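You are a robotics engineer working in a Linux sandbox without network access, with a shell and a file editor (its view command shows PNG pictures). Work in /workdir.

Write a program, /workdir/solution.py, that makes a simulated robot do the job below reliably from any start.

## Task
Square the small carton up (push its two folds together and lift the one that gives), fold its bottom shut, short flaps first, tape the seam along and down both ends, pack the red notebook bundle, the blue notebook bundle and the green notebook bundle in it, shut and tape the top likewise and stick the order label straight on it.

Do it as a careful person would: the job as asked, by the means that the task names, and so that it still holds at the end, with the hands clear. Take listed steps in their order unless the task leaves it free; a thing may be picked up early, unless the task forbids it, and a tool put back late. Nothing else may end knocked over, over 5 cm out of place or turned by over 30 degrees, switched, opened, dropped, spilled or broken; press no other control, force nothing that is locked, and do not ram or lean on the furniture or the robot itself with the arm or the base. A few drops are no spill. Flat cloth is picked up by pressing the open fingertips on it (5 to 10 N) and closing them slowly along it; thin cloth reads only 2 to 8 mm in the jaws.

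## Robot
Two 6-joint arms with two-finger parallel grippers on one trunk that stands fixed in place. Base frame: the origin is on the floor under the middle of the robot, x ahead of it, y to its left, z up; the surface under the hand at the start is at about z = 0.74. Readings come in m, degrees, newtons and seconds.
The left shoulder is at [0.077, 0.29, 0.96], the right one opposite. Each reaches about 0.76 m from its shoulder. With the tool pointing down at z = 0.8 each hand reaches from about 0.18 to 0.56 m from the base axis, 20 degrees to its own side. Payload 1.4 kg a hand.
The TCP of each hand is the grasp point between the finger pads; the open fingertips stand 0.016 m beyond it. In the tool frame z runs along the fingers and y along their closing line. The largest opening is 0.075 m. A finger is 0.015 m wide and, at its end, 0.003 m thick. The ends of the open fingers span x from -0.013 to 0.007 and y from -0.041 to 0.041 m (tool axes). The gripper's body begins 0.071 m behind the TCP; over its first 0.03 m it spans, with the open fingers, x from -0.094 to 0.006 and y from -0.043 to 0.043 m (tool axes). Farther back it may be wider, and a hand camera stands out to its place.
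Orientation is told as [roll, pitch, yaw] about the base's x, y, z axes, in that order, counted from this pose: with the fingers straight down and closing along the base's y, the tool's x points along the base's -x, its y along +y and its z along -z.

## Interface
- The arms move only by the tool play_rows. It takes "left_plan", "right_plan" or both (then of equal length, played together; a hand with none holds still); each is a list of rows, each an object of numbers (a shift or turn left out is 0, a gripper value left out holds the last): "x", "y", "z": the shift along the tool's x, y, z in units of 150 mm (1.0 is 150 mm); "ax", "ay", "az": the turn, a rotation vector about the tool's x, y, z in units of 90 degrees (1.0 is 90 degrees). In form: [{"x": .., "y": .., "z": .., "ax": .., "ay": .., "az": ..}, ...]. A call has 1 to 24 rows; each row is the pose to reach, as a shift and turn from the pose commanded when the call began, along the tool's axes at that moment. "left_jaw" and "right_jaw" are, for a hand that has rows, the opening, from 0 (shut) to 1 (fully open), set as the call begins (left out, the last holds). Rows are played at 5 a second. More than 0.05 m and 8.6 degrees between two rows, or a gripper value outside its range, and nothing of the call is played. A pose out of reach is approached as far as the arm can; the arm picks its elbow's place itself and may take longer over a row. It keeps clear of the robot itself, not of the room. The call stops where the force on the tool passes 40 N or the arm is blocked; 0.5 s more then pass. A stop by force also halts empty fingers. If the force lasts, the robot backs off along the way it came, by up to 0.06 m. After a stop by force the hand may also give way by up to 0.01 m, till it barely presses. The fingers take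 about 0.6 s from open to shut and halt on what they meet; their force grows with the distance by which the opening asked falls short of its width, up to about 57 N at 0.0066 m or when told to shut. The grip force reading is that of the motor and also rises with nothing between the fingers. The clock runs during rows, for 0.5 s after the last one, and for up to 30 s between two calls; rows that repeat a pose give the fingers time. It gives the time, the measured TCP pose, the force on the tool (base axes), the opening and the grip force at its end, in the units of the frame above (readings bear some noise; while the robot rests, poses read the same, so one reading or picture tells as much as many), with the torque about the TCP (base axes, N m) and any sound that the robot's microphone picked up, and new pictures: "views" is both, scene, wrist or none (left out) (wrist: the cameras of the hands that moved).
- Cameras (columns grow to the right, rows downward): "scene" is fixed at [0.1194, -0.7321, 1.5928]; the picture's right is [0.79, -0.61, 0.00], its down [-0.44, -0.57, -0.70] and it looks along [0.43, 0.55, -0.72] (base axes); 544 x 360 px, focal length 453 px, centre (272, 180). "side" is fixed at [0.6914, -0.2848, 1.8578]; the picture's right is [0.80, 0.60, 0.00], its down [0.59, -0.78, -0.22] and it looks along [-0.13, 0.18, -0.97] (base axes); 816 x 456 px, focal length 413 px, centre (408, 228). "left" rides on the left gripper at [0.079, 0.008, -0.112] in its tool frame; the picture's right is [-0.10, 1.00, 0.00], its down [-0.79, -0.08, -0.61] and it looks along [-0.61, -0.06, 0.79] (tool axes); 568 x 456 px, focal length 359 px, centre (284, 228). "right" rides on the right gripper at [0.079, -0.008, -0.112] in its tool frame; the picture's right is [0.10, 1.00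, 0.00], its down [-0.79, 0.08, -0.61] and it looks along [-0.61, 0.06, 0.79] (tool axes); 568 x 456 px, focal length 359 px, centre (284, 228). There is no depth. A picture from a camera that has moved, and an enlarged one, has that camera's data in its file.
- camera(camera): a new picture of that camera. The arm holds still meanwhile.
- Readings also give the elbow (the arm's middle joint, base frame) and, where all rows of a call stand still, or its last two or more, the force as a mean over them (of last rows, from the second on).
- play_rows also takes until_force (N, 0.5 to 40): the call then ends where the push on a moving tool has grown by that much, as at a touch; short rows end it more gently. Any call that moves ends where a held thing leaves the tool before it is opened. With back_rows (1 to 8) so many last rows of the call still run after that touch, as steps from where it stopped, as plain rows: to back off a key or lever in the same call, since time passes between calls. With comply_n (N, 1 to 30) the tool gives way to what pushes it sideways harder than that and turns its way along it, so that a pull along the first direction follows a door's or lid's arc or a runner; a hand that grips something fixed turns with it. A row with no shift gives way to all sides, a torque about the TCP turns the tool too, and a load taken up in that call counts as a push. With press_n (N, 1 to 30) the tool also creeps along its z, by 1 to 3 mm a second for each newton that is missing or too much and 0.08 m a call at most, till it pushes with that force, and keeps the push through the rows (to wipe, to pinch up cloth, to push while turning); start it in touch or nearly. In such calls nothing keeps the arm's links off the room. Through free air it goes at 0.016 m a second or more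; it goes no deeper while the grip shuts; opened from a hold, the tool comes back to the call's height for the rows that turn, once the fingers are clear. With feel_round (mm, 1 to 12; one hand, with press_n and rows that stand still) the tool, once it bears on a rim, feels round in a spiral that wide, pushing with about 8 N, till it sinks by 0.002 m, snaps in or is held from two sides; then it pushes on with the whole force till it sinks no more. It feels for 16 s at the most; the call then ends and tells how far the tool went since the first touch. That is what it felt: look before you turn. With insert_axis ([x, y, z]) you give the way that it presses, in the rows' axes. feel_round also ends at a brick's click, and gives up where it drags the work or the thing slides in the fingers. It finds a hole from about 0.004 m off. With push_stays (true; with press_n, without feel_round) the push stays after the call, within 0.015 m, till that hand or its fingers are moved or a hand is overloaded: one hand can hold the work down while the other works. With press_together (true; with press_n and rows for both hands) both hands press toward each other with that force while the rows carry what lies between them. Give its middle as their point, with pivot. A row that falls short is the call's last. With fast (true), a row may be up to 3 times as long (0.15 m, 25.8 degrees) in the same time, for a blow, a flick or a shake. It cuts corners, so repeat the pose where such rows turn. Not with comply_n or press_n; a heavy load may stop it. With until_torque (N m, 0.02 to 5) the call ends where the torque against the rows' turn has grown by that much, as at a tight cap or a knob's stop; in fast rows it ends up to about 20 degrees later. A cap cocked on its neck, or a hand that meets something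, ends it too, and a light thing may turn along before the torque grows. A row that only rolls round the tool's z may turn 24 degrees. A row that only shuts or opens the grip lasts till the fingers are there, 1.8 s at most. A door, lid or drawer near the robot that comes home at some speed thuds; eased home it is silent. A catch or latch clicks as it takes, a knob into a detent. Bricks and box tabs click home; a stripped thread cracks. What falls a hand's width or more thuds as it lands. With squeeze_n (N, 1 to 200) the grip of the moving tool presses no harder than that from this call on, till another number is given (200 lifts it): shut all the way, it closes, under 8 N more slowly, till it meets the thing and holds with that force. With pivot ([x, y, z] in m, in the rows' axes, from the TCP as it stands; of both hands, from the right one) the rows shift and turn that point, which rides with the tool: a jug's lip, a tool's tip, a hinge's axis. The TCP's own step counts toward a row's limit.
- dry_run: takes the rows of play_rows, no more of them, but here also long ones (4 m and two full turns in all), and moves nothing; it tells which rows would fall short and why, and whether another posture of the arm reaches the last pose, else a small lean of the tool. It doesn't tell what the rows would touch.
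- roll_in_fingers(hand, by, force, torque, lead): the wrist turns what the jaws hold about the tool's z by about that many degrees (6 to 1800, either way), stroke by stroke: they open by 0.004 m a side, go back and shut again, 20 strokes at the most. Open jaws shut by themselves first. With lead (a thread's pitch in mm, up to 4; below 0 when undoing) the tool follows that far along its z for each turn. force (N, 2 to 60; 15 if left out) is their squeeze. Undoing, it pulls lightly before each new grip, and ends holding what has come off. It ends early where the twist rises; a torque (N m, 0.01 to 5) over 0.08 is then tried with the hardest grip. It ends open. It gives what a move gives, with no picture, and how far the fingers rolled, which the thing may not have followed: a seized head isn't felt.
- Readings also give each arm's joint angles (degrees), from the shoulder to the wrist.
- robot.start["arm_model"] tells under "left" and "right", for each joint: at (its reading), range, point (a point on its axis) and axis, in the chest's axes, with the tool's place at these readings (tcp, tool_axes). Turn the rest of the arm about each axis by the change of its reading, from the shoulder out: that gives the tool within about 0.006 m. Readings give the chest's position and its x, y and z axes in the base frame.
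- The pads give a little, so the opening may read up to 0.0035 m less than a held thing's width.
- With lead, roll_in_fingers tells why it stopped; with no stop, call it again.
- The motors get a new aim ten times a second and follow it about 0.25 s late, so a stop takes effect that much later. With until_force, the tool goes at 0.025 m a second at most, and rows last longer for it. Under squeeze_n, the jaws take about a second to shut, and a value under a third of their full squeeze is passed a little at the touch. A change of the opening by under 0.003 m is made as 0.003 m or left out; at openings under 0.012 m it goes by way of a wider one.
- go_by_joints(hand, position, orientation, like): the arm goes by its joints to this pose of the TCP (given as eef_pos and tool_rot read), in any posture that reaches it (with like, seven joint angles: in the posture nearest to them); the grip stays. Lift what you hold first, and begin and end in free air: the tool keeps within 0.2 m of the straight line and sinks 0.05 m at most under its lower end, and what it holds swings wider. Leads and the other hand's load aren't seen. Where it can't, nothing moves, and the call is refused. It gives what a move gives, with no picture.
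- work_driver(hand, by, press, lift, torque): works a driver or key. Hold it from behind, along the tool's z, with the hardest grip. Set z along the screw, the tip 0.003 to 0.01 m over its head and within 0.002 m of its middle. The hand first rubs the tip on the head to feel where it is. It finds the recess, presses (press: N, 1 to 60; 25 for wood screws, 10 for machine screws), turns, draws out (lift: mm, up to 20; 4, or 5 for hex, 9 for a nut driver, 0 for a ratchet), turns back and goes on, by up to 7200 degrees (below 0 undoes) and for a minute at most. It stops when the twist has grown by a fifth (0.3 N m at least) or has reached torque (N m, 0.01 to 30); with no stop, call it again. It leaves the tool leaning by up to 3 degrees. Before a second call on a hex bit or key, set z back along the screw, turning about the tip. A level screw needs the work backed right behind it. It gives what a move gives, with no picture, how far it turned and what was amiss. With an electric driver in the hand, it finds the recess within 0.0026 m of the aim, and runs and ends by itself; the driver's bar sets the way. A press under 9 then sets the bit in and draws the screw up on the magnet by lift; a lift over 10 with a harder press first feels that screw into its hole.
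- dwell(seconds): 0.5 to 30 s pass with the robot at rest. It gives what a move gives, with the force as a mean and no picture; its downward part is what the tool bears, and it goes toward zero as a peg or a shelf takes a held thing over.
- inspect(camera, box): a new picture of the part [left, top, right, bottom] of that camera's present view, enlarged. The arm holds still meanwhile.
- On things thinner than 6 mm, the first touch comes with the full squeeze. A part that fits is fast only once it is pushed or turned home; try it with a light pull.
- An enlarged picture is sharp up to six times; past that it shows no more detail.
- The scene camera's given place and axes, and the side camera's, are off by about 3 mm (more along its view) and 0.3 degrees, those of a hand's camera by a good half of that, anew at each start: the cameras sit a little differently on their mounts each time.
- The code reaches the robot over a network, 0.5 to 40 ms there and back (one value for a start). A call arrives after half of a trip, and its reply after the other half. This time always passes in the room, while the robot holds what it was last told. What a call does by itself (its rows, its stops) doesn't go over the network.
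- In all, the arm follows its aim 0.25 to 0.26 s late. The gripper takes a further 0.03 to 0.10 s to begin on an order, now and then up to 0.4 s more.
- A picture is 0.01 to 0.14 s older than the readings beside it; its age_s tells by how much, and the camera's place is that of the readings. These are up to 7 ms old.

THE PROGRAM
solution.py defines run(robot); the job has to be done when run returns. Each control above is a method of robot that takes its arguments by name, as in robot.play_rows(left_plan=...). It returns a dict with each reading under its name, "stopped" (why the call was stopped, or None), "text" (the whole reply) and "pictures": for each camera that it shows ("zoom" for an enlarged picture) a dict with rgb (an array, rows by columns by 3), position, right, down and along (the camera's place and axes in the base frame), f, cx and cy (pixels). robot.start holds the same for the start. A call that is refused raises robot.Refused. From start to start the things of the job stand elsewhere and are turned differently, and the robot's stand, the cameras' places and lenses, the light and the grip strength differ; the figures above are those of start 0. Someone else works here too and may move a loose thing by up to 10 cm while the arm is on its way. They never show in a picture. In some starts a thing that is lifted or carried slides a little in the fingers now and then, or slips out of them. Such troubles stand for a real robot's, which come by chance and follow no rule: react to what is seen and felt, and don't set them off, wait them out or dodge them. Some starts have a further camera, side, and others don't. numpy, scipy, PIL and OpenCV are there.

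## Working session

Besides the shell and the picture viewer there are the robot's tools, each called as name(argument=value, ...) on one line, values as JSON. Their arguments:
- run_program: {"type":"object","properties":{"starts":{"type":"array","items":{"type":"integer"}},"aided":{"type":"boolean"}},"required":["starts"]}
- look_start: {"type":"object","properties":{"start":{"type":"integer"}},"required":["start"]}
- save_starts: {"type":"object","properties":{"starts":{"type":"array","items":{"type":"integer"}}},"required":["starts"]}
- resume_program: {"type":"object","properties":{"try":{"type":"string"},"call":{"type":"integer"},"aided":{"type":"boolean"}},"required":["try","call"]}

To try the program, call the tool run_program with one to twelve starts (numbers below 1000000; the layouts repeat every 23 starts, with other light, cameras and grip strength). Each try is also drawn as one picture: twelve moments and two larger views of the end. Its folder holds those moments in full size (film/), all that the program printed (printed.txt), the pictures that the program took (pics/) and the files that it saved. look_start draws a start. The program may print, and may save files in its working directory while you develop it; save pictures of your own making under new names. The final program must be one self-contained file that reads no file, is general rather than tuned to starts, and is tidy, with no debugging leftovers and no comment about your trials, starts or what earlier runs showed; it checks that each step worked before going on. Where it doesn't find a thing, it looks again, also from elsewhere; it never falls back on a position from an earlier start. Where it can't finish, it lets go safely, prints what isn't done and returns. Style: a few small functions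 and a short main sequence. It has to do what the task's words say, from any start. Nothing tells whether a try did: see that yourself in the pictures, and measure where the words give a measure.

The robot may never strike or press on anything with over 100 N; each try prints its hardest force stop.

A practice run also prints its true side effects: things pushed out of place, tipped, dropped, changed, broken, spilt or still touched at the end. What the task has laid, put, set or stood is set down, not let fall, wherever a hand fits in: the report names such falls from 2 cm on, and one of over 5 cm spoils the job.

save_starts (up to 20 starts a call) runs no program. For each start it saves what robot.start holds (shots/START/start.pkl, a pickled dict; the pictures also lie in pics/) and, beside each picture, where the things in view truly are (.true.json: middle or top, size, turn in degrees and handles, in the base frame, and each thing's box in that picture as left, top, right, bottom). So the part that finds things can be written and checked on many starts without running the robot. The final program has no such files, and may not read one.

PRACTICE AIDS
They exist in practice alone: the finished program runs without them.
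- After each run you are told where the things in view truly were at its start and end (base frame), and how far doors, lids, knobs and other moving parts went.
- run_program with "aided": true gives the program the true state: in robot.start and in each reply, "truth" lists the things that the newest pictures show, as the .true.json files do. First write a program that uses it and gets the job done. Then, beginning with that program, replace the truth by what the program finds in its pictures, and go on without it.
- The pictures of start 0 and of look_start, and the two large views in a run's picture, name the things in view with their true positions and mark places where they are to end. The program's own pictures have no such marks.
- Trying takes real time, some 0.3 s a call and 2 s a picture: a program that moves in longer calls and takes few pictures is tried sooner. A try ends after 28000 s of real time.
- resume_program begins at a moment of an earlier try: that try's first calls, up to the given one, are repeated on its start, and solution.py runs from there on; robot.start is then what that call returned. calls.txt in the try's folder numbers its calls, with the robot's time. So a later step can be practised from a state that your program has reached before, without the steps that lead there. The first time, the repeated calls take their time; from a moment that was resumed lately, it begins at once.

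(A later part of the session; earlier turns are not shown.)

```bash
cd /workdir && cat src/1_core.py src/2_shapes.py
```

```text
"""Makes up a small carton, packs three notebook bundles in it, tapes it shut and labels it.

Lengths are in metres, angles in degrees and forces in newtons.
"""
import re
from collections import namedtuple
from itertools import product

import cv2
import numpy as np
from scipy import ndimage
from scipy.optimize import least_squares
from scipy.spatial.transform import Rotation

X, Y, Z = np.eye(3)
ZERO = np.zeros(3)
SIDE = {"left": 1, "right": -1}
TABLE = 0.74
FINGERTIP = 0.014 * Z
WIDE = 0.075


class Failed(Exception):
    """A step did not work."""


# ---------------------------------------------------------------- geometry

def sin(angle):
    return np.sin(np.radians(angle))


def cos(angle):
    return np.cos(np.radians(angle))


def norm(v):
    return np.linalg.norm(v, axis=-1)


def unit(v):
    return np.asarray(v, float) / norm(v)


def heading(v):
    return np.degrees(np.arctan2(v[1], v[0]))


def wrap(angle, period=360):
    return (angle + period / 2) % period - period / 2


def rot(axis, angle):
    return cv2.Rodrigues(np.radians(angle) * axis)[0]


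def rotvec(R):
    return Rotation.from_matrix(R).as_rotvec(degrees=True)


def axes(z, x):
    """Axes with the given z, and x as near to the given one as can be."""
    y = unit(np.cross(z, x))
    return np.column_stack([np.cross(y, unit(z)), y, unit(z)])


def pointing(roll=0.0, pitch=0.0, yaw=0.0):
    """The axes of a tool that is turned from straight down about x, then y, then z."""
    return rot(Z, yaw) @ rot(Y, pitch) @ rot(X, roll) @ np.diag([-1.0, 1.0, -1.0])


class Pose(namedtuple("Pose", "p R push", defaults=(np.eye(3), ZERO))):
    """A place and its axes; as a hand's aim, also the force that the hand is to exert there."""

    def __matmul__(self, other):
        return Pose(self.at(other.p), self.R @ other.R, self.R @ other.push)

    def at(self, points):
        return self.p + np.asarray(points) @ self.R.T

    def local(self, points):
        return (np.asarray(points) - self.p) @ self.R

    def inverse(self):
        return Pose(self.local(ZERO), self.R.T)

    def shifted(self, by):
        return self._replace(p=self.p + np.asarray(by))

    def pushing(self, force):
        return self._replace(push=np.asarray(force, float))

    def toward(self, other, t):
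        return Pose(self.p + t * (other.p - self.p), self.R @ rot(rotvec(self.R.T @ other.R), t),
                    self.push + t * (other.push - self.push))

    def steps_to(self, other, length, angle):
        return max(norm(other.p - self.p) / length, norm(rotvec(self.R.T @ other.R)) / angle)

    @property
    def yaw(self):
        return heading(self.R[:, 0])


def on_table(x, y, yaw, height=0.0):
    return Pose(np.array([x, y, TABLE + height]), rot(Z, yaw))


def block(*spans):
    """The corners of a block that spans these x, y and z."""
    return np.array(list(product(*spans)), float)


def outline(corners):
    """The corners of a piece, and points on the lines between them."""
    return (corners[:, None] + 2 * corners).reshape(-1, 3) / 3


def outside(points, corners):
    """How far points lie outside a block (below zero inside it)."""
    over = np.maximum(corners.min(0) - points, points - corners.max(0))
    return norm(np.maximum(over, 0)) + np.minimum(over.max(-1), 0)


# ---------------------------------------------------------------- arms

class Arm:
    """One arm: its kinematics, the errors of its joints and what it has last been told.

    Aims are those of its working point: the fingertip, or a point of the thing that it holds.
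    """
    STIFFNESS = np.radians([50, 70, 70, 12, 9, 9])
    FRICTION_LAG = np.array([0.35, 0.55, 0.52, 0.65, 0.47, 0.37])
    PLAY = np.array([0.08, 0.08, 0.08, 0.2, 0.3, 0.3])
    JOINTS = [0, 1, 3, 4, 5, 6]
    STRAIGHT_ELBOW = 21
    USUAL = np.array([21, 36, 99, 45, 90, 21])

    def __init__(self, name, start):
        model, chest = start["arm_model"][name], np.array(start["chest position"])
        self.name = name
        self.rest, self.limits, points, hinges = (np.array(model[key], float)[self.JOINTS]
                                                  for key in ("at", "range", "point", "axis"))
        self.limits[2, 0] = self.STRAIGHT_ELBOW
        self.points, self.hinges = points + chest, hinges / norm(hinges)[:, None]
        self.rest_tool = Pose(model["tcp"] + chest, axes(model["tool_axes"][2], model["tool_axes"][0]))
        self.error, self.shift, self.camera_shift, self.lag = np.zeros(6), ZERO, ZERO, np.zeros(6)
        self.point, self.weight, self.weight_at, self.aim = FINGERTIP, 0.0, ZERO, self.rest_tool
        self.read(start)
        self.rebase()

    def chain(self, q):
        """The tool's pose, and each joint's point and axis, at these joint angles."""
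        link, points, hinges = Pose(self.shift), [], []
        for point, hinge, angle in zip(self.points, self.hinges, q - self.rest):
            points.append(link.at(point))
            hinges.append(link.R @ hinge)
            turn = link.R @ rot(hinge, angle)
            link = Pose(points[-1] - turn @ point, turn)
        return link @ self.rest_tool, np.array(points), np.array(hinges)

    def tool(self, q):
        return self.chain(q)[0]

    def working(self, q):
        return self.tool(q) @ Pose(self.point)

    def solve(self, aim, q, point=None, margin=3.0):
        """Joint angles near q that reach the aim; at a joint's limit its place counts before its axes."""
        low, high = self.limits.T + self.error + [[margin], [-margin]]
        weight = 0.2
        for _ in range(50):
            if np.any((q <= low) | (q >= high)):
                weight = 0.03
            tool, points, hinges = self.chain(q)
            place = tool.at(self.point if point is None else point)
            miss = np.r_[aim.p - place, weight * np.radians(rotvec(aim.R @ tool.R.T))]
            jacobian = np.vstack([np.cross(hinges, place - points).T, weight * hinges.T])
            for _ in range(3):
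                step = np.degrees(np.linalg.solve(jacobian.T @ jacobian + 3e-4 * np.eye(6), jacobian.T @ miss))
                jacobian[:, ((q <= low) & (step < 0)) | ((q >= high) & (step > 0))] = 0
            if abs(step).max() < 0.02:
                break
            q = np.clip(q + step * min(1, 12 / abs(step).max()), low, high)
        return q

    def posture(self, aim):
        """Joint angles for an aim, wherever the arm is now."""
        base = heading(aim.p - self.points[0]) * self.hinges[0, 2]
        tries = [self.solve(aim, np.array([base, 20, 95, 30, 90, roll])) for roll in (0, -80, 80)]
        return min(tries, key=lambda q: round(self.working(q).steps_to(aim, 0.002, 2)))

    def strain(self, aim):
        """How far an aim is out of reach, in millimetres or degrees."""
        return self.working(self.posture(aim)).steps_to(aim, 0.001, 1)

    def read(self, reply):
        self.reading = Pose(np.array(reply[self.name + "_eef_pos"]), pointing(*reply[self.name + "_tool_rot"]))
        self.motors = np.array(reply[self.name + "_joint angles"])[self.JOINTS]
        self.q = self.motors + self.error + self.flex(self.motors, self.aim.push)
        self.width = reply[self.name + "_width"]
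        self.force = np.array(reply[self.name + "_force"])

    def rebase(self):
        """After a stop, the robot counts rows from about where the hand is."""
        self.told, self.aim_q, self.aim = self.reading.shifted(self.shift), self.q, self.now
        self.told_q, self.trim, self.adrift = self.motors, np.zeros(6), True

    def anchor(self):
        """After a move through free air, what the hand is off its aim shows where rows truly count from."""
        self.told, self.adrift = self.tool(self.q) @ self.tool(self.aim_q).inverse() @ self.told, False

    def correct(self, error, miss, camera_shift):
        """Takes on the errors of the joints, of the tool's place over the table and of the camera's mount."""
        self.q, self.aim_q = self.q + error - self.error, self.aim_q + error - self.error
        self.shift = miss + self.tool(self.USUAL).p - self.tool(self.USUAL + error + self.flex(self.USUAL, ZERO)).p
        self.error, self.camera_shift = error, camera_shift
        self.told, self.aim = self.tool(self.told_q), self.working(self.aim_q)

    @property
    def now(self):
        return self.working(self.q)

    def carry(self, point=FINGERTIP, weight=0.0, weight_at=ZERO):
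        """Says what the hand holds, in the tool's axes; without arguments, nothing."""
        self.point, self.weight, self.weight_at, self.trim = point, weight, weight_at, np.zeros(6)
        self.aim = self.working(self.aim_q)

    def lead(self, q, push, own_weight=0.0):
        """How far ahead of q the soft joints have to be told, to bear their load and to push."""
        tool, points, hinges = self.chain(q)
        loads = ((self.point, push), (self.weight_at, self.weight * Z), ((-0.03, 0, -0.1), own_weight * Z))
        return sum(np.cross(hinges, tool.at(at) - points) @ force for at, force in loads) / self.STIFFNESS

    def flex(self, q, push):
        """How far the gears give beyond what the motors read, by bending and by their play."""
        lead = self.lead(q, push, own_weight=7.0)
        return -0.05 * lead - self.PLAY * np.tanh(3 * lead * self.STIFFNESS)

    def orders(self, aims):
        """For each aim: itself, its joint angles, the lag by friction and the joint angles to ask for."""
        q, lag = self.aim_q, self.lag
        for aim in aims:
            before, q = q, self.solve(aim, q)
            if self.working(q).steps_to(aim, 0.008, 45) > 1:
                raise Failed(f"the {self.name} hand cannot reach {aim.p.round(2)}")
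            lag = np.clip(lag + 4 * (q - before), -self.FRICTION_LAG, self.FRICTION_LAG)
            asked = q - self.error - self.flex(q, aim.push) + lag + self.trim + self.lead(q, aim.push)
            yield aim, q, lag, np.clip(asked, self.limits[:, 0] + 1.5, self.limits[:, 1] - 1.5)

    def row(self, asked):
        change = self.told.inverse() @ self.tool(asked)
        values = np.r_[change.p / 0.15, rotvec(change.R) / 90]
        return dict(zip(("x", "y", "z", "ax", "ay", "az"), values.tolist()))


class Hands:
    """Moves the two arms."""

    def __init__(self, robot):
        self.robot = robot
        self.left, self.right = Arm("left", robot.start), Arm("right", robot.start)
        self.heard = ""

    def __getitem__(self, name):
        return getattr(self, name)

    def go(self, left=None, right=None, step=0.03, wait=0, left_jaw=None, right_jaw=None, **options):
        """Moves through an aim or a list of aims a hand; jaws are openings. False if it was stopped."""
        ways = {arm: [arm.aim] + ([way] if isinstance(way, Pose) else list(way))
                for arm, way in ((self.left, left), (self.right, right)) if way is not None}
        aims = {arm: [] for arm in ways}
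        for k in range(1, min(map(len, ways.values()))):
            count = int(max(max(way[k - 1].steps_to(way[k], step, 7), norm(way[k].push - way[k - 1].push) / 2.5)
                            for way in ways.values()) * 0.999) + 1
            for arm, way in ways.items():
                aims[arm] += [way[k - 1].toward(way[k], (i + 1) / count) for i in range(count)]
        jaws = {"left_jaw": left_jaw, "right_jaw": right_jaw}
        options.update({key: float(width / WIDE) for key, width in jaws.items() if width is not None})
        orders = {arm: list(arm.orders(way + way[-1:] * wait)) for arm, way in aims.items()}
        while all(orders.values()):
            orders = self.subdivide(orders)
            played = self.play({arm: rows[:24] for arm, rows in orders.items()}, options)
            if played is None:
                return False
            orders = {arm: rows[played:] for arm, rows in orders.items()}
        return True

    @staticmethod
    def subdivide(orders):
        """Puts in more rows where the step between two is longer than the robot takes."""
        rows, last = {arm: [] for arm in orders}, {arm: arm.told_q for arm in orders}
        for together in zip(*orders.values()):
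            count = int(max(arm.tool(last[arm]).steps_to(arm.tool(order[3]), 0.044, 7.7)
                            for arm, order in zip(orders, together))) + 1
            for arm, order in zip(orders, together):
                rows[arm] += [(*order[:3], q) for q in np.linspace(last[arm], order[3], count + 1)[1:]]
                last[arm] = order[3]
        return rows

    def play(self, orders, options):
        """Tells how many rows are done; nothing if the arms cannot go on."""
        plans = {arm.name + "_plan": [arm.row(order[3]) for order in rows] for arm, rows in orders.items()}
        reply = self.robot.play_rows(**plans, **options)
        self.heard += reply.get("heard") or ""
        for arm, rows in orders.items():
            arm.aim, arm.aim_q, arm.lag, arm.told_q = rows[-1]
            arm.told = arm.tool(arm.told_q)
        cut_short = reply["stopped"] or "out of reach" in reply["text"]
        for arm in (self.left, self.right):
            arm.read(reply)
            if cut_short:
                arm.rebase()
        if not cut_short:
            return len(rows)
        if "left the tool" in reply["text"]:
            return int(re.search(r"stopped in row (\d+)", reply["text"])[1]) - 1

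    def both(self, pairs, **options):
        return self.go(*zip(*pairs), **options)

    def swing(self, name, aim, **options):
        """Goes to an aim through free air, each joint turning evenly."""
        arm = self[name]
        goal = arm.posture(aim)
        way = np.linspace(arm.aim_q, goal, int(abs(goal - arm.aim_q).max() / 5) + 2)[1:]
        arm.trim = np.zeros(6)
        if self.go(**{name: [arm.working(q) for q in way]}, **{"step": 0.04, **options}) and arm.adrift and len(way) > 2:
            arm.anchor()

    def grip(self, name, width, **options):
        """Sets the jaws where the hand is, and tells the opening that they come to."""
        self.go(**{name: self[name].aim, name + "_jaw": width}, wait=3, **options)
        return self[name].width

    def settle(self, name):
        """In free air, takes out what the hand is still off its aim."""
        arm = self[name]
        for _ in range(3):
            if arm.now.steps_to(arm.working(arm.aim_q), 0.0015, 1.0) > 1:
                arm.trim = arm.trim + np.clip(0.8 * (arm.aim_q - arm.q), -3, 3)
                self.go(**{name: arm.aim})


# ---------------------------------------------------------------- shapes

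FLAT_CARTON = [block((-0.1335, 0.1335), (-0.028, 0.188), (0, 0.0035)), block((-0.056, 0.056), (-0.1915, 0.1915), (0.002, 0.007)),
               block((-0.1335, 0.1335), (-0.188, 0.028), (0.006, 0.012)), block((-0.130, 0.130), (-0.188, 0.188), (0.003, 0.009))]
HALF_WIDTH, HALF_LENGTH, HALF_HEIGHT, FLAP = 0.0835, 0.1135, 0.056, 0.08
ROBOT_STAND = block((-0.06, 0.18), (-0.42, 0.42), (0.82, 0.893))
BUNDLE_HEIGHT, LABEL_HEIGHT, GUN_HEIGHT = 0.093, 0.075, 0.029
BUNDLE = block((-0.0635, 0.0635), (-0.022, 0.022), (-BUNDLE_HEIGHT, 0))
LABEL = block((-0.057, 0.057), (-0.038, 0.038), (0,))
FEEDER = block((-0.057, 0.086), (-0.06, 0.06), (-0.075, 0))
GUN_HANDLE = block((-0.29, -0.163), (0.0335, 0.0535), (-0.016, 0.016))
GUN_HUB, GUN_MIDDLE, GUN_ROLLER = np.array([(-0.103, 0.063, 0), (-0.125, 0.05, 0), (0.003, 0.009, 0)])
GUN_ROLL = GUN_HUB + [(0.054 * cos(a), 0.054 * sin(a), z) for a in range(0, 360, 20) for z in (-0.024, 0.024)]
GUN_NOSE = block((-0.06, 0.013), (-0.013, 0.035), (-0.029, 0.029))


def carton_plates(skew, upper, lower):
    """Walls and flaps about the carton's middle: x across it, y along the seam.

    upper: how far the front, left, back and right flaps are folded in; lower: those beneath.
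    """
    posts = np.array([(a * HALF_WIDTH * cos(skew), b * HALF_LENGTH + a * HALF_WIDTH * sin(skew), 0)
                      for a, b in ((-1, -1), (-1, 1), (1, 1), (1, -1), (-1, -1))])
    plates = []
    for k, angle in enumerate(upper):
        edge = posts[k:k + 2]
        along = unit(edge[1] - edge[0])
        plates.append(np.vstack([edge + HALF_HEIGHT * Z, edge - HALF_HEIGHT * Z]))
        for up, fold in ((Z, angle), (-Z, lower)):
            hinge = edge + np.outer([0.005, -0.005], along) + up * (HALF_HEIGHT - 0.004 * (k % 2))
            plates.append(np.vstack([hinge, hinge + FLAP * (cos(fold) * up + sin(fold) * np.cross(along, Z))]))
    return plates


def hand_parts(width):
    """The fingers, body and camera of a hand as convex pieces, in the tool's axes."""
    finger = np.vstack([block((-0.005, 0.005), (0, 0.003), (0.016,)), block((-0.02,), (0, 0.007), (-0.006,)),
                        block((-0.094, 0.007), (-0.002, 0.023), (-0.055, -0.071))]) + width / 2 * Y
    return [finger, finger * [1, -1, 1], block((-0.094, 0.006), (-0.046, 0.046), (-0.065, -0.105)),
            block((-0.076, -0.012), (-0.032, 0.032), (-0.105, -0.16)),
            block((0, 0.07), (-0.012, 0.012), (-0.118, -0.132)), block((0.066, 0.107), (-0.024, 0.024), (-0.103, -0.145))]


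def arm_parts(arm, q, width):
    """The hand and the links of an arm as convex pieces, from the fingers to the shoulder."""
    tool, joints, hinges = arm.chain(q)
    links = [Pose(joints[k], axes(joints[k + 1] - joints[k], hinges[k])).at(
        block((-half, half), (-half, half), (-half, norm(joints[k + 1] - joints[k]) + half)))
        for k, half in ((4, 0.036), (3, 0.036), (2, 0.046), (1, 0.046))]
    return [tool.at(part) for part in hand_parts(width)] + links
```

```bash
cd /workdir && cat src/3_vision.py src/4_find.py
```

```text
# ---------------------------------------------------------------- vision

Colour = namedtuple("Colour", "hue spread strength")
CARD, TAPE, GUN = Colour(55, 22, 0.15), Colour(55, 22, 0.47), Colour(32, 41, 0.42)
BUNDLE_COLOURS = {"red": Colour(-26, 14, 0.45), "blue": Colour(-114, 22, 0.33), "green": Colour(155, 25, 0.3)}


class View:
    """A picture: its camera, its lightness and tint, and where the robot is not in the way."""

    def __init__(self, picture, pose):
        self.pose, self.f, self.centre = pose, picture["f"], np.array([picture["cx"], picture["cy"]]) - 0.5
        logs = np.log(cv2.GaussianBlur(np.float32(picture["rgb"]), (0, 0), 0.9) + 4)
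        self.light = logs.mean(2)
        self.tint = logs[..., 0] - logs[..., 1] + 1j * (logs[..., 1] - logs[..., 2])
        self.clear = np.ones(self.light.shape, bool)

    def pixels(self, points):
        local = self.pose.local(points)
        return self.centre + self.f * local[..., :2] / np.maximum(local[..., 2:], 0.01)

    def rays(self, pixels):
        """Directions of pixels, in the camera's axes."""
        return np.c_[(pixels - self.centre) / self.f, np.ones(len(pixels))]

    def ground(self, pixels, height):
        """Where the rays of pixels come to that height over the table."""
        rays = self.rays(pixels) @ self.pose.R.T
        return self.pose.p + rays * (TABLE + height - self.pose.p[2]) / np.minimum(rays[:, 2:], -0.01)

    def sample(self, image, points):
        """An image's values at points in the room; not a number where they cannot be seen."""
        where = np.moveaxis(self.pixels(points)[..., ::-1], -1, 0)
        return ndimage.map_coordinates(np.where(self.clear, image, np.nan), where, order=1, cval=np.nan)

    def covered(self, parts):
        mask = np.zeros(self.light.shape, np.uint8)
        for part in parts:
            cv2.fillConvexPoly(mask, cv2.convexHull(np.int32(16 * self.pixels(part))), 1, shift=4)
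        return mask

    def shows(self, colour):
        return (abs(self.tint) > colour.strength) & (abs(wrap(np.angle(self.tint, True) - colour.hue)) < colour.spread)

    def cast(self):
        """The tint that light grey things have in this camera."""
        tints, cast = self.tint[(self.light > np.median(self.light)) & (self.light < 5.42)], 0.11 + 0.06j
        for spread in (0.16, 0.1, 0.05):
            cast = tints[abs(tints - cast) < spread].mean()
        return cast


class Eyes:
    """Takes views with the cameras."""

    def __init__(self, robot, hands):
        self.robot, self.hands = robot, hands
        self.fixed = {name: picture for name, picture in robot.start["pictures"].items() if name not in SIDE}
        self.turn = {name: np.eye(3) for name in self.fixed}
        self.cast = {name: View(picture, None).cast() for name, picture in robot.start["pictures"].items()}

    def view(self, name, picture):
        pose = Pose(np.array(picture["position"]), axes(picture["along"], picture["right"]))
        view = View(picture, pose)
        view.camera = name
        view.tint -= self.cast[name]
        if name in self.fixed:
            view.mount = pose
        else:
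            arm = self.hands[name]
            view.mount = arm.reading.inverse() @ pose
            view.q = arm.q - arm.error
        self.place(view)
        parts = [part for arm in (self.hands.left, self.hands.right)
                 for part in arm_parts(arm, arm.q, arm.width)[:4 if arm.name == name else None]]
        ahead = [part for part in parts if view.pose.local(part)[:, 2].max() > 0.02]
        view.clear = cv2.dilate(view.covered(ahead), np.ones((19, 19))) == 0
        return view

    def place(self, view):
        """Works out where a view's camera truly was."""
        if view.camera in self.fixed:
            view.pose = Pose(view.mount.p, self.turn[view.camera] @ view.mount.R)
        else:
            arm = self.hands[view.camera]
            view.pose = arm.tool(view.q + arm.error) @ view.mount.shifted(arm.camera_shift)

    def take(self, name):
        return self.view(name, self.robot.camera(camera=name)["pictures"][name])

    def enlarged(self, target, radius):
        """What the fixed cameras see round a point."""
        views = []
        for name, picture in self.fixed.items():
            whole = self.view(name, picture)
            middle, half = whole.pixels(target), whole.f * radius / norm(target - whole.pose.p)
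            box = np.clip([middle - half, middle + half], 0, whole.light.shape[::-1]).astype(int)
            if (box[1] - box[0]).min() > max(half, 20):
                views.append(self.view(name, self.robot.inspect(camera=name, box=box.ravel().tolist())["pictures"]["zoom"]))
        return views

    def look(self, name, place, target, roll=0):
        """Takes a hand's camera to a place, turned to a target, and gives its view."""
        self.hands.swing(name, watching(self.hands[name], place, target, roll), **{name + "_jaw": 0})
        return self.take(name)


def watching(arm, place, target, roll=0):
    """The aim at which the camera, at about that place, sees the target clear of the fingers."""
    line = unit(np.subtract(target, place))
    R = rot(line, roll) @ axes(line, arm.points[0] - target - 0.5 * Z) @ rot(Y, 24)
    return Pose(place + R @ [-0.079, 0, 0.126], R)


def climb(score, guesses, steps):
    """The best of the guesses, improved by ever smaller steps, and its score."""
    guesses, moves = np.array(guesses, float), np.diag(steps)[np.nonzero(steps)]
    moves = np.vstack([0 * moves[:1], moves, -moves])
    best, size = guesses[np.argmax(score(guesses))], 1.0
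    while size > 0.03:
        scores = score(best + size * moves)
        best = best + size * moves[np.argmax(scores)]
        size /= 1 if np.argmax(scores) else 2
    return best, scores.max()


def fit_shape(views, masks, shape, guesses, steps):
    """The values with which the pieces shape(*values) cover the masks best, and how well they do (0 to 1)."""
    votes = [np.float32((2.0 * mask - 1) * view.clear) for view, mask in zip(views, masks)]

    def agreement(values):
        parts = shape(*values)
        return sum(vote[view.covered(parts).view(bool)].sum() for view, vote in zip(views, votes))

    best = climb(lambda guesses: np.array([agreement(values) for values in guesses]), guesses, steps)[0]
    shared = either = 0
    for view, mask in zip(views, masks):
        inside = view.covered(shape(*best))
        near = cv2.dilate(inside, np.ones((41, 41)))
        shared += np.sum(view.clear & mask & (inside > 0))
        either += np.sum(view.clear & (mask & (near > 0) | (inside > 0)))
    return best, shared / (either + 100)


def across_rim(corners, widths):
    """Pairs of points inside and outside the rim of a level rectangle."""
    middle, half = corners.mean(0), np.ptp(corners, axis=0) / 2
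    return np.array([[middle + half * (out + t * np.cross(Z, out)) + side * width * out for side in (-1, 1)]
                     for out in (X, Y, -X, -Y) for t in np.linspace(-0.8, 0.8, 6) for width in widths])


def contrast(view, image, pairs, places, height):
    """At each place (x, y, yaw), how well the first of each pair of points outshines the second (-1 to 1)."""
    flat = np.multiply.outer(np.exp(1j * np.radians(places[:, 2])), pairs @ [1, 1j, 0]) + (places @ [1, 1j, 0])[:, None, None]
    values = view.sample(image, np.stack([flat.real, flat.imag, np.full(flat.shape, TABLE + height)], -1))
    return np.nan_to_num(np.tanh(3 * (values[..., 0] - values[..., 1]))).mean(1)


def blobs(view, mask, height):
    """The middles of a mask's patches, if they lie at that height and within reach."""
    stats, middles = cv2.connectedComponentsWithStats(np.uint8(ndimage.binary_erosion(mask & view.clear)))[2:]
    places = view.ground(middles[1:][stats[1:, 4] > 12], height)
    return places[(norm(places[:, :2]) < 1.05) & (places[:, 0] > 0.2), :2]


def card_outline(view):
    """Rays to where the largest piece of card in a view meets the bare table."""
    pieces = ndimage.label(ndimage.binary_closing(view.shows(CARD) & ~view.shows(TAPE), iterations=3))[0]
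    card = pieces == 1 + np.argmax(np.bincount(pieces.ravel(), minlength=2)[1:])
    if card.sum() < 2000:
        return np.zeros((0, 3))
    table = (abs(view.tint) < 0.11) & (view.light > np.median(view.light[card]) - 0.25)
    other = ndimage.binary_opening(~card & ~table, iterations=3) | ~view.clear
    edge = card & ~ndimage.binary_erosion(card) & ndimage.binary_dilation(table, iterations=4)
    edge &= ~ndimage.binary_dilation(other, iterations=7, border_value=1)
    return view.rays(np.argwhere(edge)[::5, ::-1])


def calibrate(eyes, views, flat):
    """Finds the errors of the joints and cameras by which all views of the flat carton agree."""
    outlines = [card_outline(view) for view in views]
    spread = np.r_[0.1, 0.1, 30, np.tile([1.2, 0.7, 0.7, 2.2, 2.2, 2.5] + [0.004] * 3 + [0.0015] * 3, 2), [0.3] * 3 * len(eyes.fixed)]

    def misses(scaled):
        values = scaled * spread
        for arm, own in zip((eyes.hands.left, eyes.hands.right), values[3:27].reshape(2, 12)):
            arm.correct(own[:6], own[6:9], own[9:])
        eyes.turn = {name: rot(turn, 1) for name, turn in zip(eyes.fixed, values[27:].reshape(-1, 3))}
        found = []
        for view, rays in zip(views, outlines):
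            eyes.place(view)
            camera = on_table(*flat + values[:3]).inverse() @ view.pose
            rays = rays @ camera.R.T
            off = [(abs(camera.p + rays * (z - camera.p[2]) / rays[:, 2:] - plate.mean(0)) - np.ptp(plate, axis=0) / 2)[:, :2].max(1)
                   for plate in FLAT_CARTON for z in plate[:2, 2]]
            found.append(np.min(off, 0) * 900 * abs(rays[:, 2]) / norm(rays))
        return np.concatenate(found)

    scaled = np.zeros(len(spread))
    for softness in (12, 4, 1.5):
        def residuals(scaled):
            miss = misses(scaled)
            return np.r_[0.2 * miss / (1 + (miss / softness) ** 2) ** 0.4, scaled]
        scaled = least_squares(residuals, scaled, max_nfev=12).x
    return flat + (scaled * spread)[:3], np.median(abs(misses(scaled)))


# ---------------------------------------------------------------- finding things

SURE = 0.75


class Job:
    """The robot, and what is known of the table and the things on it."""

    def __init__(self, robot):
        self.hands = Hands(robot)
        self.eyes = Eyes(robot, self.hands)
        self.flat = self.carton = self.stance = self.gun = self.gun_home = self.label = None
        self.bundles, self.skew, self.views = {}, 0.0, []
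        self.near_edge = self.left_edge = None

    @property
    def lid(self):
        """The middle of the standing carton's upper opening."""
        return self.carton.shifted((2 * HALF_HEIGHT + FLAP * cos(self.stance.lower)) * Z)


def from_shoulder(arm, target, turn, reach, height):
    """A place at that reach from the shoulder and height over the table, turned aside from the way to the target."""
    way = heading(target - arm.points[0]) + turn
    return np.array([*arm.points[0][:2], TABLE]) + [reach * cos(way), reach * sin(way), height]


def look_down(job, name, target, turn=0, height=0.40):
    """A hand's view of a place on the table, from as steeply above as the arm can."""
    arm = job.hands[name]
    reach = np.clip(norm((target - arm.points[0])[:2]) - 0.17, 0.14, 0.34)
    return job.eyes.look(name, from_shoulder(arm, target, turn, reach, height), target)


def fit_flat(views):
    guesses = block(np.arange(0.3, 0.71, 0.05), np.arange(-0.5, 0.11, 0.05), range(-60, 61, 20))
    return fit_shape(views, [view.shows(CARD) & ~view.shows(TAPE) for view in views],
                     lambda *place: [on_table(*place).at(FLAT_CARTON[-1])], guesses, (0.02, 0.02, 8))


def fit_bundle(view, colour):
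    """A bundle, by the coloured patch on its band and the gaps between its notebooks; and how sure that is."""
    hue = BUNDLE_COLOURS[colour]
    strength = (view.tint * np.exp(-1j * np.radians(hue.hue))).real
    patch = across_rim(block((0.0062, 0.0168), (-0.0165, 0.0165), (0,)), (0.001, 0.0025))
    gaps = np.array([[(x, y + beside, 0), (x, y, 0)] for x in np.outer((-1, 1), np.arange(0.026, 0.06, 0.003)).ravel()
                     for y in (-0.009, 0.009) for beside in (-0.009, 0.009)])
    band = np.array([[(end * (0.021 - by), y, 0), (end * (0.021 + by), y, 0)]
                     for end in (-1, 1) for y in (-0.009, 0.009) for by in (0.0015, 0.004)])
    guesses = [(x - 0.0115 * cos(yaw), y - 0.0115 * sin(yaw), yaw)
               for x, y in blobs(view, view.shows(hue), BUNDLE_HEIGHT) for yaw in range(0, 360, 6)]

    def score(places):
        return sum(share * contrast(view, image, pairs, places, BUNDLE_HEIGHT)
                   for share, image, pairs in ((0.5, strength, patch), (0.3, view.light, gaps), (0.2, view.light, band)))

    return climb(score, guesses or [ZERO], (0.002, 0.002, 2))


def fit_label(view):
    """The label, as a light oblong on its dark feeder; and how sure that is."""
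    rim = across_rim(LABEL, (0.001, 0.003, 0.007))
    rim = rim[rim[:, 0, 0] > -0.02]
    guesses = block(np.arange(0.35, 0.9, 0.008), np.arange(-0.3, 0.45, 0.008), range(-60, 61, 8))
    guesses = guesses[np.argsort(contrast(view, view.light, rim[2::3], guesses, LABEL_HEIGHT))[-300:]]
    return climb(lambda places: contrast(view, view.light, rim, places, LABEL_HEIGHT), guesses, (0.003, 0.003, 3))


def fit_gun(view):
    """The tape gun, by its handle and its roll; and how sure that is."""
    def gun(*hub):
        return on_table(*hub, GUN_HEIGHT) @ Pose(-GUN_HUB)

    mask = view.shows(GUN)
    guesses = [(x, y, yaw) for x, y in blobs(view, ndimage.binary_erosion(mask, iterations=16), GUN_HEIGHT)
               for yaw in range(-120, 121, 15)]
    hub, sureness = fit_shape([view], [mask], lambda *hub: [gun(*hub).at(GUN_HANDLE), gun(*hub).at(GUN_ROLL)],
                              guesses or [ZERO], (0.008, 0.008, 4))
    return np.r_[gun(*hub).p[:2], hub[2]], sureness


def seek(job, name, fit, guess, height, what, middle=ZERO):
    """Looks where a thing should be, and round about, till a view that is turned to it shows it well."""
    target, seen = np.array([*guess[:2], TABLE + height]), None
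    round_about = [target + 0.12 * rot(Z, angle) @ X for angle in (180, 0, 90, -90)]
    for turn in (0, 0, 15, -15, 0, 20, -20, 0):
        place, sureness = fit(look_down(job, name, target, turn))
        thing = on_table(*place, height)
        if sureness > SURE:
            seen = thing
            if norm(thing.at(middle) - target) < 0.06:
                break
        moved = sureness > 0.6 and norm(thing.at(middle) - target) > 0.03
        target = thing.at(middle) if moved else round_about.pop(0) if round_about else target
    if seen is None:
        raise Failed(f"the {what} is not to be seen")
    return seen


def find_gun(job, guess):
    job.gun = seek(job, "right", fit_gun, guess, GUN_HEIGHT, "tape gun", GUN_MIDDLE)
    return job.gun


def find_label(job, guess):
    job.label = seek(job, "left", fit_label, guess, LABEL_HEIGHT, "order label")
    return job.label


def find_bundle(job, colour, guess):
    job.bundles[colour] = seek(job, "left", lambda view: fit_bundle(view, colour), guess, BUNDLE_HEIGHT, colour + " bundle")
    return job.bundles[colour]


def table_edge(views, normal, places, stretch):
    """The table's edge, as the longest straight change of colour square to that direction."""
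    line = TABLE * Z + places[:, None, None] * normal + stretch[:, None] * (X + Y - normal)
    changes = []
    for view in views:
        images = (np.where(ndimage.binary_dilation(view.shows(CARD)), np.nan, view.light), view.light, view.tint.real, view.tint.imag)
        inner, outer = (np.array([view.sample(image, line + side * 0.004 * (X - Y)) for image in images]) for side in (1, -1))
        changes.append(np.tanh(8 * abs(inner - outer)[1:].sum(0)) + 0 * inner[0])
    changes = np.hstack(changes)
    score = np.nansum(changes, 1) / (np.isfinite(changes).sum(1) + 30)
    return places[np.argmax(score)]


def circle_views(job, name, target):
    """Views of a target with the arm's joints in many different places."""
    stations = ((0, 0.20, 0.42, 0), (14, 0.30, 0.33, 60), (-18, 0.22, 0.44, 75), (-35, 0.33, 0.30, 20), (-30, 0.18, 0.30, -30),
                (-20, 0.32, 0.41, -70), (10, 0.17, 0.33, -75), (16, 0.28, 0.28, -25), (-5, 0.15, 0.27, 35), (-38, 0.26, 0.46, 0))
    return [job.eyes.look(name, from_shoulder(job.hands[name], target, -SIDE[name] * turn, reach, height), target, SIDE[name] * roll)
            for turn, reach, height, roll in stations]


def survey(job):
    """Finds the errors of the arms and cameras, the edges of the table and all the things on it."""
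    eyes = job.eyes
    flat, sureness = fit_flat([eyes.view(name, picture) for name, picture in eyes.robot.start["pictures"].items()])
    middle = on_table(*flat).p
    rest(job, "left")
    views = circle_views(job, "right", middle)
    rest(job, "right")
    views += eyes.enlarged(middle, 0.25) + circle_views(job, "left", middle)
    flat, miss = calibrate(eyes, views, flat)
    job.flat = on_table(*flat)
    views += [look_down(job, "left", np.array([x, y, TABLE + BUNDLE_HEIGHT]))
              for x, y in ((0.36, 0.02), (0.56, 0.05), (0.52, 0.27), (0.36, 0.27))]
    job.near_edge = table_edge(views, X, np.arange(0.19, 0.45, 0.002), np.arange(-0.6, 0.3, 0.01))
    job.left_edge = table_edge(views, Y, np.arange(0.24, 0.6, 0.002), np.arange(0.3, 0.8, 0.01))
    for colour in BUNDLE_COLOURS:
        place, sureness = max((fit_bundle(view, colour) for view in views[-4:]), key=lambda found: found[1])
        job.bundles[colour] = on_table(*place, BUNDLE_HEIGHT) if sureness > SURE else find_bundle(job, colour, place)
    place, sureness = max(map(fit_label, views[-4:]), key=lambda found: found[1])
    job.label = on_table(*place, LABEL_HEIGHT) if sureness > SURE else find_label(job, place)
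    rest(job, "left")
    job.gun_home = find_gun(job, job.flat.p + [0.06, -0.38, 0])


def rest(job, name):
    """Takes a hand up and aside."""
    job.hands.swing(name, Pose(np.array([0.33, 0.22 if name == "left" else -0.45, 1.03]), pointing(0, -20)))
```

```bash
cd /workdir && cat src/5_stage.py src/6_carton.py
```

```text
# ---------------------------------------------------------------- picking and placing

WORK_ROOM = 0.125


def clearance(job, points, ignore=None):
    """How far points keep from the robot's stand and from the things beside the carton."""
    things = [(Pose(ZERO), ROBOT_STAND), (job.label, FEEDER), (job.gun, GUN_HANDLE), (job.gun, GUN_ROLL)]
    things += [(place, BUNDLE) for colour, place in job.bundles.items() if colour != ignore]
    return min(outside(place.local(points), corners).min() for place, corners in things)


def awkwardness(job, name, aim):
    """How far an aim is out of reach or too near to things, in millimetres or degrees."""
    arm = job.hands[name]
    points = np.vstack([outline(part) for part in arm_parts(arm, arm.posture(aim), 0)[:-2]])
    return int(arm.strain(aim) + 1000 * max(0, 0.02 - clearance(job, points)))


def pick(job, name, aim, width, opening):
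    """Comes down on a thing and grips it. False, with the hand up again, if nothing that wide is in the jaws."""
    hands, above = job.hands, aim.shifted(0.12 * Z)
    hands.swing(name, above, **{name + "_jaw": opening})
    for height in (0.05, 0):
        hands.go(**{name: aim.shifted(height * Z)})
        hands.settle(name)
    if abs(hands.grip(name, 0) - width) < 0.006:
        return True
    hands.grip(name, opening)
    hands.go(**{name: above})
    return False


def set_down(job, name, aim, opening):
    """Lowers what a hand holds till it stands, and lets go of it."""
    hands = job.hands
    hands.go(**{name: aim.shifted(0.012 * Z)})
    hands.settle(name)
    hands[name].carry()
    hands.go(**{name: aim.shifted(-0.002 * Z)}, step=0.005, wait=1)
    hands.grip(name, opening)
    hands.go(**{name: aim.shifted(0.12 * Z)})


def gun_grip(back=0.195, lean=20, turn=0):
    """The fingertips' aim on the gun's handle, that far back from its roller."""
    return Pose(np.array([-back, 0.0435, 0]), pointing(0, -lean) @ rot(Z, turn)) @ Pose(FINGERTIP + 0.003 * Z)


def take_gun(job, grip):
    """Lifts the gun off the table."""
    arm = job.hands.right
    for _ in range(3):
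        gun = find_gun(job, job.gun.at(GUN_MIDDLE))
        if pick(job, "right", gun @ grip, 0.021, WIDE):
            arm.carry(weight=4.0, weight_at=FINGERTIP + grip.local(GUN_MIDDLE))
            return job.hands.go(right=arm.aim.shifted(0.035 * Z))
    raise Failed("the tape gun could not be gripped")


def move_gun(job, goal):
    grip = min((gun_grip(*way) for way in ((0.195, 20), (0.195, 35), (0.22, 38), (0.25, 38))),
               key=lambda grip: max(8, *(job.hands.right.strain(gun @ grip) for gun in (job.gun, goal))))
    take_gun(job, grip)
    job.hands.go(right=(goal @ grip).shifted(0.035 * Z))
    set_down(job, "right", goal @ grip, WIDE)
    job.gun = goal


def gun_stand(job):
    """Where the gun is out of the way and can be gripped the way round that taping needs."""
    handle = np.array([max(0.28, job.near_edge - 0.04), -0.69, 0])
    yaw = heading(handle - job.hands.right.points[0]) + 78
    return on_table(*handle[:2], yaw, GUN_HEIGHT) @ Pose(-GUN_HANDLE.mean(0))


def bundle_grip(bundle, lean=10):
    return bundle @ Pose(np.array([-0.012, 0, -0.010]), pointing(0, -lean)) @ Pose(FINGERTIP)


def take_bundle(job, colour):
    """Grips a bundle across its top, the way round that suits the arm."""
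    arm = job.hands.left
    for _ in range(3):
        bundle = find_bundle(job, colour, job.bundles[colour].p)
        aim = min((bundle_grip(bundle @ Pose(ZERO, rot(Z, turn))) for turn in (0, 180)),
                  key=lambda aim: arm.strain(aim) + 0.02 * abs(arm.posture(aim)[5]))
        if pick(job, "left", aim, 0.0435, 0.07):
            return arm.carry(weight=3.5, weight_at=0.035 * Z)
    raise Failed(f"the {colour} bundle could not be gripped")


def free_place(job, colour):
    """A place for a bundle that is out of the way and easy to reach."""
    def crowding(place):
        points, reach = place.at(outline(BUNDLE)), norm((place.p - job.hands.left.points[0])[:2])
        margins = (points[:, 0].min() - job.near_edge + 0.03, min(job.left_edge + 0.02, 0.44) - points[:, 1].max(),
                   points[:, 1].min() - WORK_ROOM + 0.02, 0.5 - reach, reach - 0.24, clearance(job, points, colour) - 0.015)
        return np.exp(-100 * np.array(margins)).sum()

    places = block(np.arange(0.3, 0.56, 0.015), np.arange(0.13, 0.4, 0.015), (0, -45, -85))
    return min((on_table(*place, BUNDLE_HEIGHT) for place in places), key=crowding)


def make_room(job):
    """Stands the bundles clear of where the carton is made up."""
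    for colour in sorted(job.bundles, key=lambda colour: -job.bundles[colour].p[1]):
        if job.bundles[colour].at(BUNDLE)[:, 1].min() < WORK_ROOM:
            take_bundle(job, colour)
            job.bundles[colour] = free_place(job, colour)
            aim = bundle_grip(job.bundles[colour])
            job.hands.go(left=[job.hands.left.aim.shifted(0.12 * Z), aim.shifted(0.12 * Z)])
            set_down(job, "left", aim, 0.07)


# ---------------------------------------------------------------- making up the carton

LYING = rot(Y, -90)
OPEN, SPRUNG, SHUT = (0, 0, 0, 0), (50, 90, 50, 90), (90, 90, 90, 90)
Stance = namedtuple("Stance", "upper lower lying", defaults=(False,))


def carton_views(job, middle, aside=0.3):
    """Views of the carton from the hands, each from its own side, and from the fixed cameras."""
    places = {"left": np.array([0.27, min(middle[1] + aside, 0.2), 1.17]), "right": np.array([0.24, middle[1] - aside, 1.17])}
    return [job.eyes.look(name, place, middle) for name, place in places.items()] + job.eyes.enlarged(middle, 0.26)


def fit_carton(views, guess, stance):
    """The carton's place and skew, near the guess; and how sure that is."""
    def shape(x, y, yaw, skew):
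        middle = Pose(HALF_WIDTH * cos(skew) * Z, LYING) if stance.lying else Pose((HALF_HEIGHT + FLAP * cos(stance.lower)) * Z)
        return (on_table(x, y, yaw) @ middle).at(carton_plates(skew, stance.upper, stance.lower))

    guesses = [*guess.p[:2], guess.yaw, 0] + block(*[(-0.08, -0.04, 0, 0.04, 0.08)] * 2, (-15, 0, 15), (0,))
    return fit_shape(views, [ndimage.binary_fill_holes(view.shows(CARD)) for view in views], shape, guesses, (0.01, 0.01, 4, 4))


def find_carton(job, guess, *stances):
    """Finds the carton in one of these stances, or as it last stood. False if it is in none of them."""
    for aside in (0.3, 0.22):
        job.views = carton_views(job, guess.p + 0.09 * Z, aside)
        fits = [(*fit_carton(job.views, guess, stance), stance) for stance in stances or [job.stance]]
        values, sureness, stance = max(fits, key=lambda fit: fit[1])
        guess = on_table(*values[:3])
        if sureness > 0.8:
            job.carton, job.skew, job.stance = guess, values[3], stance
            return True
    return False


def expect_carton(job, guess, *stances):
    if not find_carton(job, guess, *stances):
        raise Failed("the carton does not stand as it should")


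def squeezing(left, right, force, down=0.0):
    """Aims with which the two fingertips push toward each other."""
    line = unit(right.p - left.p)
    return left.pushing(force * line - down * Z), right.pushing(-force * line - down * Z)


def span(hands):
    return norm(hands.left.now.p - hands.right.now.p)


def touch_folds(job, left, right, force, gap=0.004):
    """Brings both hands down on the table beside the flat carton and squeezes it.

    The gap between the right hand's fingers sets how high its leading fingertip meets the fold.
    """
    hands, along = job.hands, job.flat.R[:, 1]
    hands.swing("left", left.shifted(0.13 * Z), left_jaw=0)
    hands.swing("right", right.shifted(0.13 * Z), right_jaw=gap)
    hands.go(left.shifted(0.02 * Z), right.shifted(0.02 * Z))
    left, right = (aim.shifted(-0.003 * Z).pushing(-1.5 * Z) for aim in (left, right))
    hands.both([(left, right), (left.shifted(-0.015 * along), right.shifted(0.03 * along))], step=0.006)
    left, right = Pose(hands.left.now.p, left.R), Pose(hands.right.now.p, right.R)
    hands.go(*squeezing(left, right, force, down=1))
    return left, right


def leave_folds(job, left, right):
    job.hands.both([(left.shifted([0, 0.015, up]), right.shifted([0, -0.015, up])) for up in (0, 0.13)])


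def find_flat(job):
    views = carton_views(job, job.flat.p)
    place, sureness = fit_flat(views)
    job.flat = on_table(*place)


def slide_flat(job, goal):
    """Slides the flat carton to the goal by its two folded edges."""
    def easiest(name, x):
        aims = [Pose(job.flat.at([x, SIDE[name] * 0.207, 0]), pointing(-SIDE[name] * roll, pitch, job.flat.yaw / 2 + yaw))
                for roll, yaw, pitch in product((30, 20), (0, 20, -20), (0, -15, -30))]
        return min(((awkwardness(job, name, aim), aim) for aim in aims), key=lambda choice: choice[0])

    find_flat(job)
    choices = min(([easiest(name, x) for name in SIDE] for x in (-0.02, -0.09)), key=lambda pair: pair[0][0] + pair[1][0])
    left, right = touch_folds(job, choices[0][1], choices[1][1], 4)
    log('slide', span(job.hands), [c[0] for c in choices])
    left = goal @ Pose(job.flat.local(left.p), pointing(-30))
    right = goal @ Pose(job.flat.local(right.p), pointing(30))
    job.hands.go(*squeezing(left, right, 4), step=0.012)
    log('slid', span(job.hands))
    leave_folds(job, left, right)
    job.flat = goal


def open_up(job, gap):
    """Pushes the folds together and lifts the one that gives.

    Tells how much farther apart the fingertips are than the folds; nothing if the carton stayed flat.
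    """
    hands, flat = job.hands, job.flat
    left, right = touch_folds(job, flat @ Pose(np.array([-0.015, 0.207, 0]), pointing(-32, 0, 15)),
                              flat @ Pose(np.array([-0.015, -0.213, 0]), pointing(45, 0, -20)), 6, gap)
    shut = span(hands)
    for force, lift in ((8, 0.035), (12, 0.035), (16, 0.04), (12, 0.08)):
        hands.go(*squeezing(left, right.shifted(flat.R @ [0, 3.3 * lift ** 2, lift]), force), step=0.006)
        log(force, span(hands) - shut)
    if 0.008 < shut - span(hands) < 0.04:
        return shut - 0.382
    hands.go(*squeezing(left, right, 5), step=0.01)
    leave_folds(job, left, right)


def bend_past_square(job, place, slack):
    """Goes on pushing the folds together, on the way to that place, so that the carton springs back to square."""
    hands, height = job.hands, job.hands.left.aim.p[2] - TABLE

    def opened(where, angle, force, lift=0.0, roll=52):
        tipped = where @ Pose(np.array([-0.015, -0.11, height + lift]), rot(X, 0.75 * max(0, angle - 100)))
        left, right = tipped.at([(0, 0.22, 0), (0, -0.16 * cos(angle), 0.16 * sin(angle))])
        return squeezing(Pose(left, where.R @ pointing(-roll, 0, 15)),
                         Pose(right + slack * unit(right - left), where.R @ pointing(45, 0, -20)), force)

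    start = job.flat @ Pose(0.08 * Y)
    hands.both([opened(start, 45, 8, roll=32), opened(start.toward(place, 0.3), 65, 5, 0.008, roll=32),
                opened(place, 85, 3, 0.008), opened(place, 100, 2)], step=0.012)
    hands.both([opened(place, 120, 2), opened(place, 135, 2), opened(place, 135, 5)], step=0.01, wait=15)
    log('135')
    hands.both([opened(place, 120, 2), opened(place, 100, 1), opened(place, 85, 0)], step=0.01)
    log('85')
    hands.go(*(arm.aim @ Pose(-0.04 * Z) for arm in (hands.left, hands.right)), step=0.01)
    hands.go(hands.left.aim.shifted([0, 0.03, 0.2]), hands.right.aim.shifted([0, -0.03, 0.06]))


def roll_carton(job, edge, goal, axle, turn, pitches):
    """Holds the end walls between two fingertips and tips the carton about an edge, which goes to the goal meanwhile.

    axle: where the fingertips hold it, from the edge; pitches: those of the hands at the start and at the end.
    """
    hands = job.hands

    def held(t, force, gap=0.004, lift=0.0, down=0.0):
        base = edge.toward(goal, min(1, t / 0.7))
        middle = base @ Pose(rot(Y, turn * t) @ axle + lift * Z)
        pitch = np.interp(t, (0, 0.72), pitches)
        return squeezing(Pose(middle.at((HALF_LENGTH + gap) * Y), pointing(-35, pitch, base.yaw)),
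                         Pose(middle.at((-HALF_LENGTH - gap) * Y), pointing(35, pitch, min(base.yaw, 10))), force, down)

    for name, aim in zip(SIDE, held(0, 0, 0.07, 0.25 - axle[2])):
        hands.swing(name, aim, **{name + "_jaw": 0})
    hands.both([held(0, 0, 0.06, 0.04), held(0, 0, 0.025)])
    for name in SIDE:
        hands.settle(name)
    hands.both([held(0, 0), held(0, 5)], step=0.008)
    log('axle', span(hands))
    hands.both([held(t, 5, lift=0.01 + 0.02 * t) for t in np.linspace(0.05, 0.72, 8)], step=0.012)
    log('65')
    hands.both([held(t, 5, down=2) for t in np.linspace(0.72, 1, 6)], step=0.012)
    log('90')
    hands.both([held(1, 0), held(1, 0, 0.03)], step=0.008)
    hands.both([held(1, 0, 0.06, 0.03), held(1, 0, 0.07, 0.25 - (rot(Y, turn) @ axle)[2])])


def carry_by_flaps(job, goal):
    """Takes the carton by its two short flaps and sets it down square at the goal."""
    hands, height = job.hands, job.lid.p[2] - TABLE + 0.05

    def held(place, lift, skew=0.0):
        return [place @ Pose(np.array([0, side * (HALF_LENGTH - 0.004), height + lift]), pointing(0, -38, skew))
                for side in SIDE.values()]

    for name, aim in zip(SIDE, held(job.carton, 0.06, job.skew)):
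        hands.swing(name, aim, **{name + "_jaw": 0.06})
    hands.go(*held(job.carton, 0, job.skew), step=0.015)
    for name in SIDE:
        hands.settle(name)
    hands.go(*held(job.carton, 0, job.skew), left_jaw=0, right_jaw=0, wait=3)
    log('flaps', hands.left.width, hands.right.width)
    hands.both([held(job.carton, 0.012), held(goal, 0.012)], step=0.015)
    for name in SIDE:
        hands.settle(name)
    hands.go(*held(goal, -0.002), step=0.005)
    log('down')
    hands.go(*held(goal, -0.002), left_jaw=0.04, right_jaw=0.04, wait=2)
    hands.go(*held(goal, 0.06))
    expect_carton(job, goal)


def work_place(job, x, y, yaw=0.0):
    """A place in front of the robot, moved ahead if the table begins far from it."""
    return on_table(x + max(0, job.near_edge - 0.335), y, yaw)


def turn_carton(job, goal):
    """Turns the carton to the goal by pushing on its walls, next to two opposite corners."""
    hands, start, drag = job.hands, job.carton, 0.3 if job.bundles else 1.2
    if goal.yaw > start.yaw:
        spot, outward, left, right = np.array([HALF_WIDTH + 0.0115, 0.085, 0]), X, (-25, -12), pointing(0, -40, 90)
    else:
        spot, outward, left, right = np.array([0.055, HALF_LENGTH + 0.004, 0]), Y, (-45, -12), pointing(35, -15, 10)

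    def pushing(t, force=0.0, gap=0.0, rise=0.0):
        place = start.toward(goal, t).shifted((job.lid.p[2] - TABLE - 0.026 + rise) * Z)
        return [(place @ Pose(side * (spot + gap * outward), push=-side * force * outward))._replace(R=R)
                for side, R in ((1, pointing(*left, place.yaw)), (-1, right))]

    for name, aim in zip(SIDE, pushing(0, 0, 0.035, 0.11)):
        hands.swing(name, aim, **{name + "_jaw": 0})
    hands.go(*pushing(0, 0, 0.025))
    hands.both([pushing(t, drag) for t in np.linspace(0, 1, 9)], step=0.01)
    log('turned')
    hands.both([pushing(1, 0, 0.025), pushing(1, 0, 0.035, 0.11)])
    expect_carton(job, goal)


def square_up(job):
    place = work_place(job, 0.385, -0.22)
    gun_first = job.flat.p[1] > place.p[1] - 0.03
    if gun_first:
        move_gun(job, gun_stand(job))
    slide_flat(job, place)
    if not gun_first:
        move_gun(job, gun_stand(job))
    mark('slid')
    open_flat(job)


def open_flat(job):
    place = work_place(job, 0.43, -0.24)
    for gap in (0.008, 0.005, 0.009, 0.0065, 0):
        find_flat(job)
        slack = open_up(job, gap)
        if slack is not None:
            bend_past_square(job, place, slack)
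            if find_carton(job, place, Stance(OPEN, 0, lying=True)):
                return
    raise Failed("the carton would not open")


def tip_over(job, stance, place, edges, axle, pitches):
    """Tips the carton into that stance at that place; edges: how far ahead of its middle it turns, before and after."""
    for _ in range(3):
        roll_carton(job, job.carton @ Pose(edges[0] * X), place @ Pose(edges[1] * X), np.array(axle), 90 * np.sign(edges[0]), pitches)
        expect_carton(job, place, stance, job.stance)
        if job.stance == stance:
            return
    raise Failed("the carton would not tip over")


def stand_upside_down(job):
    tip_over(job, Stance(OPEN, 0), work_place(job, 0.385, -0.12), (HALF_HEIGHT + FLAP, -HALF_WIDTH), (-0.17, 0, 0.092), (-68, 4))
    carry_by_flaps(job, work_place(job, 0.38, -0.05))
```

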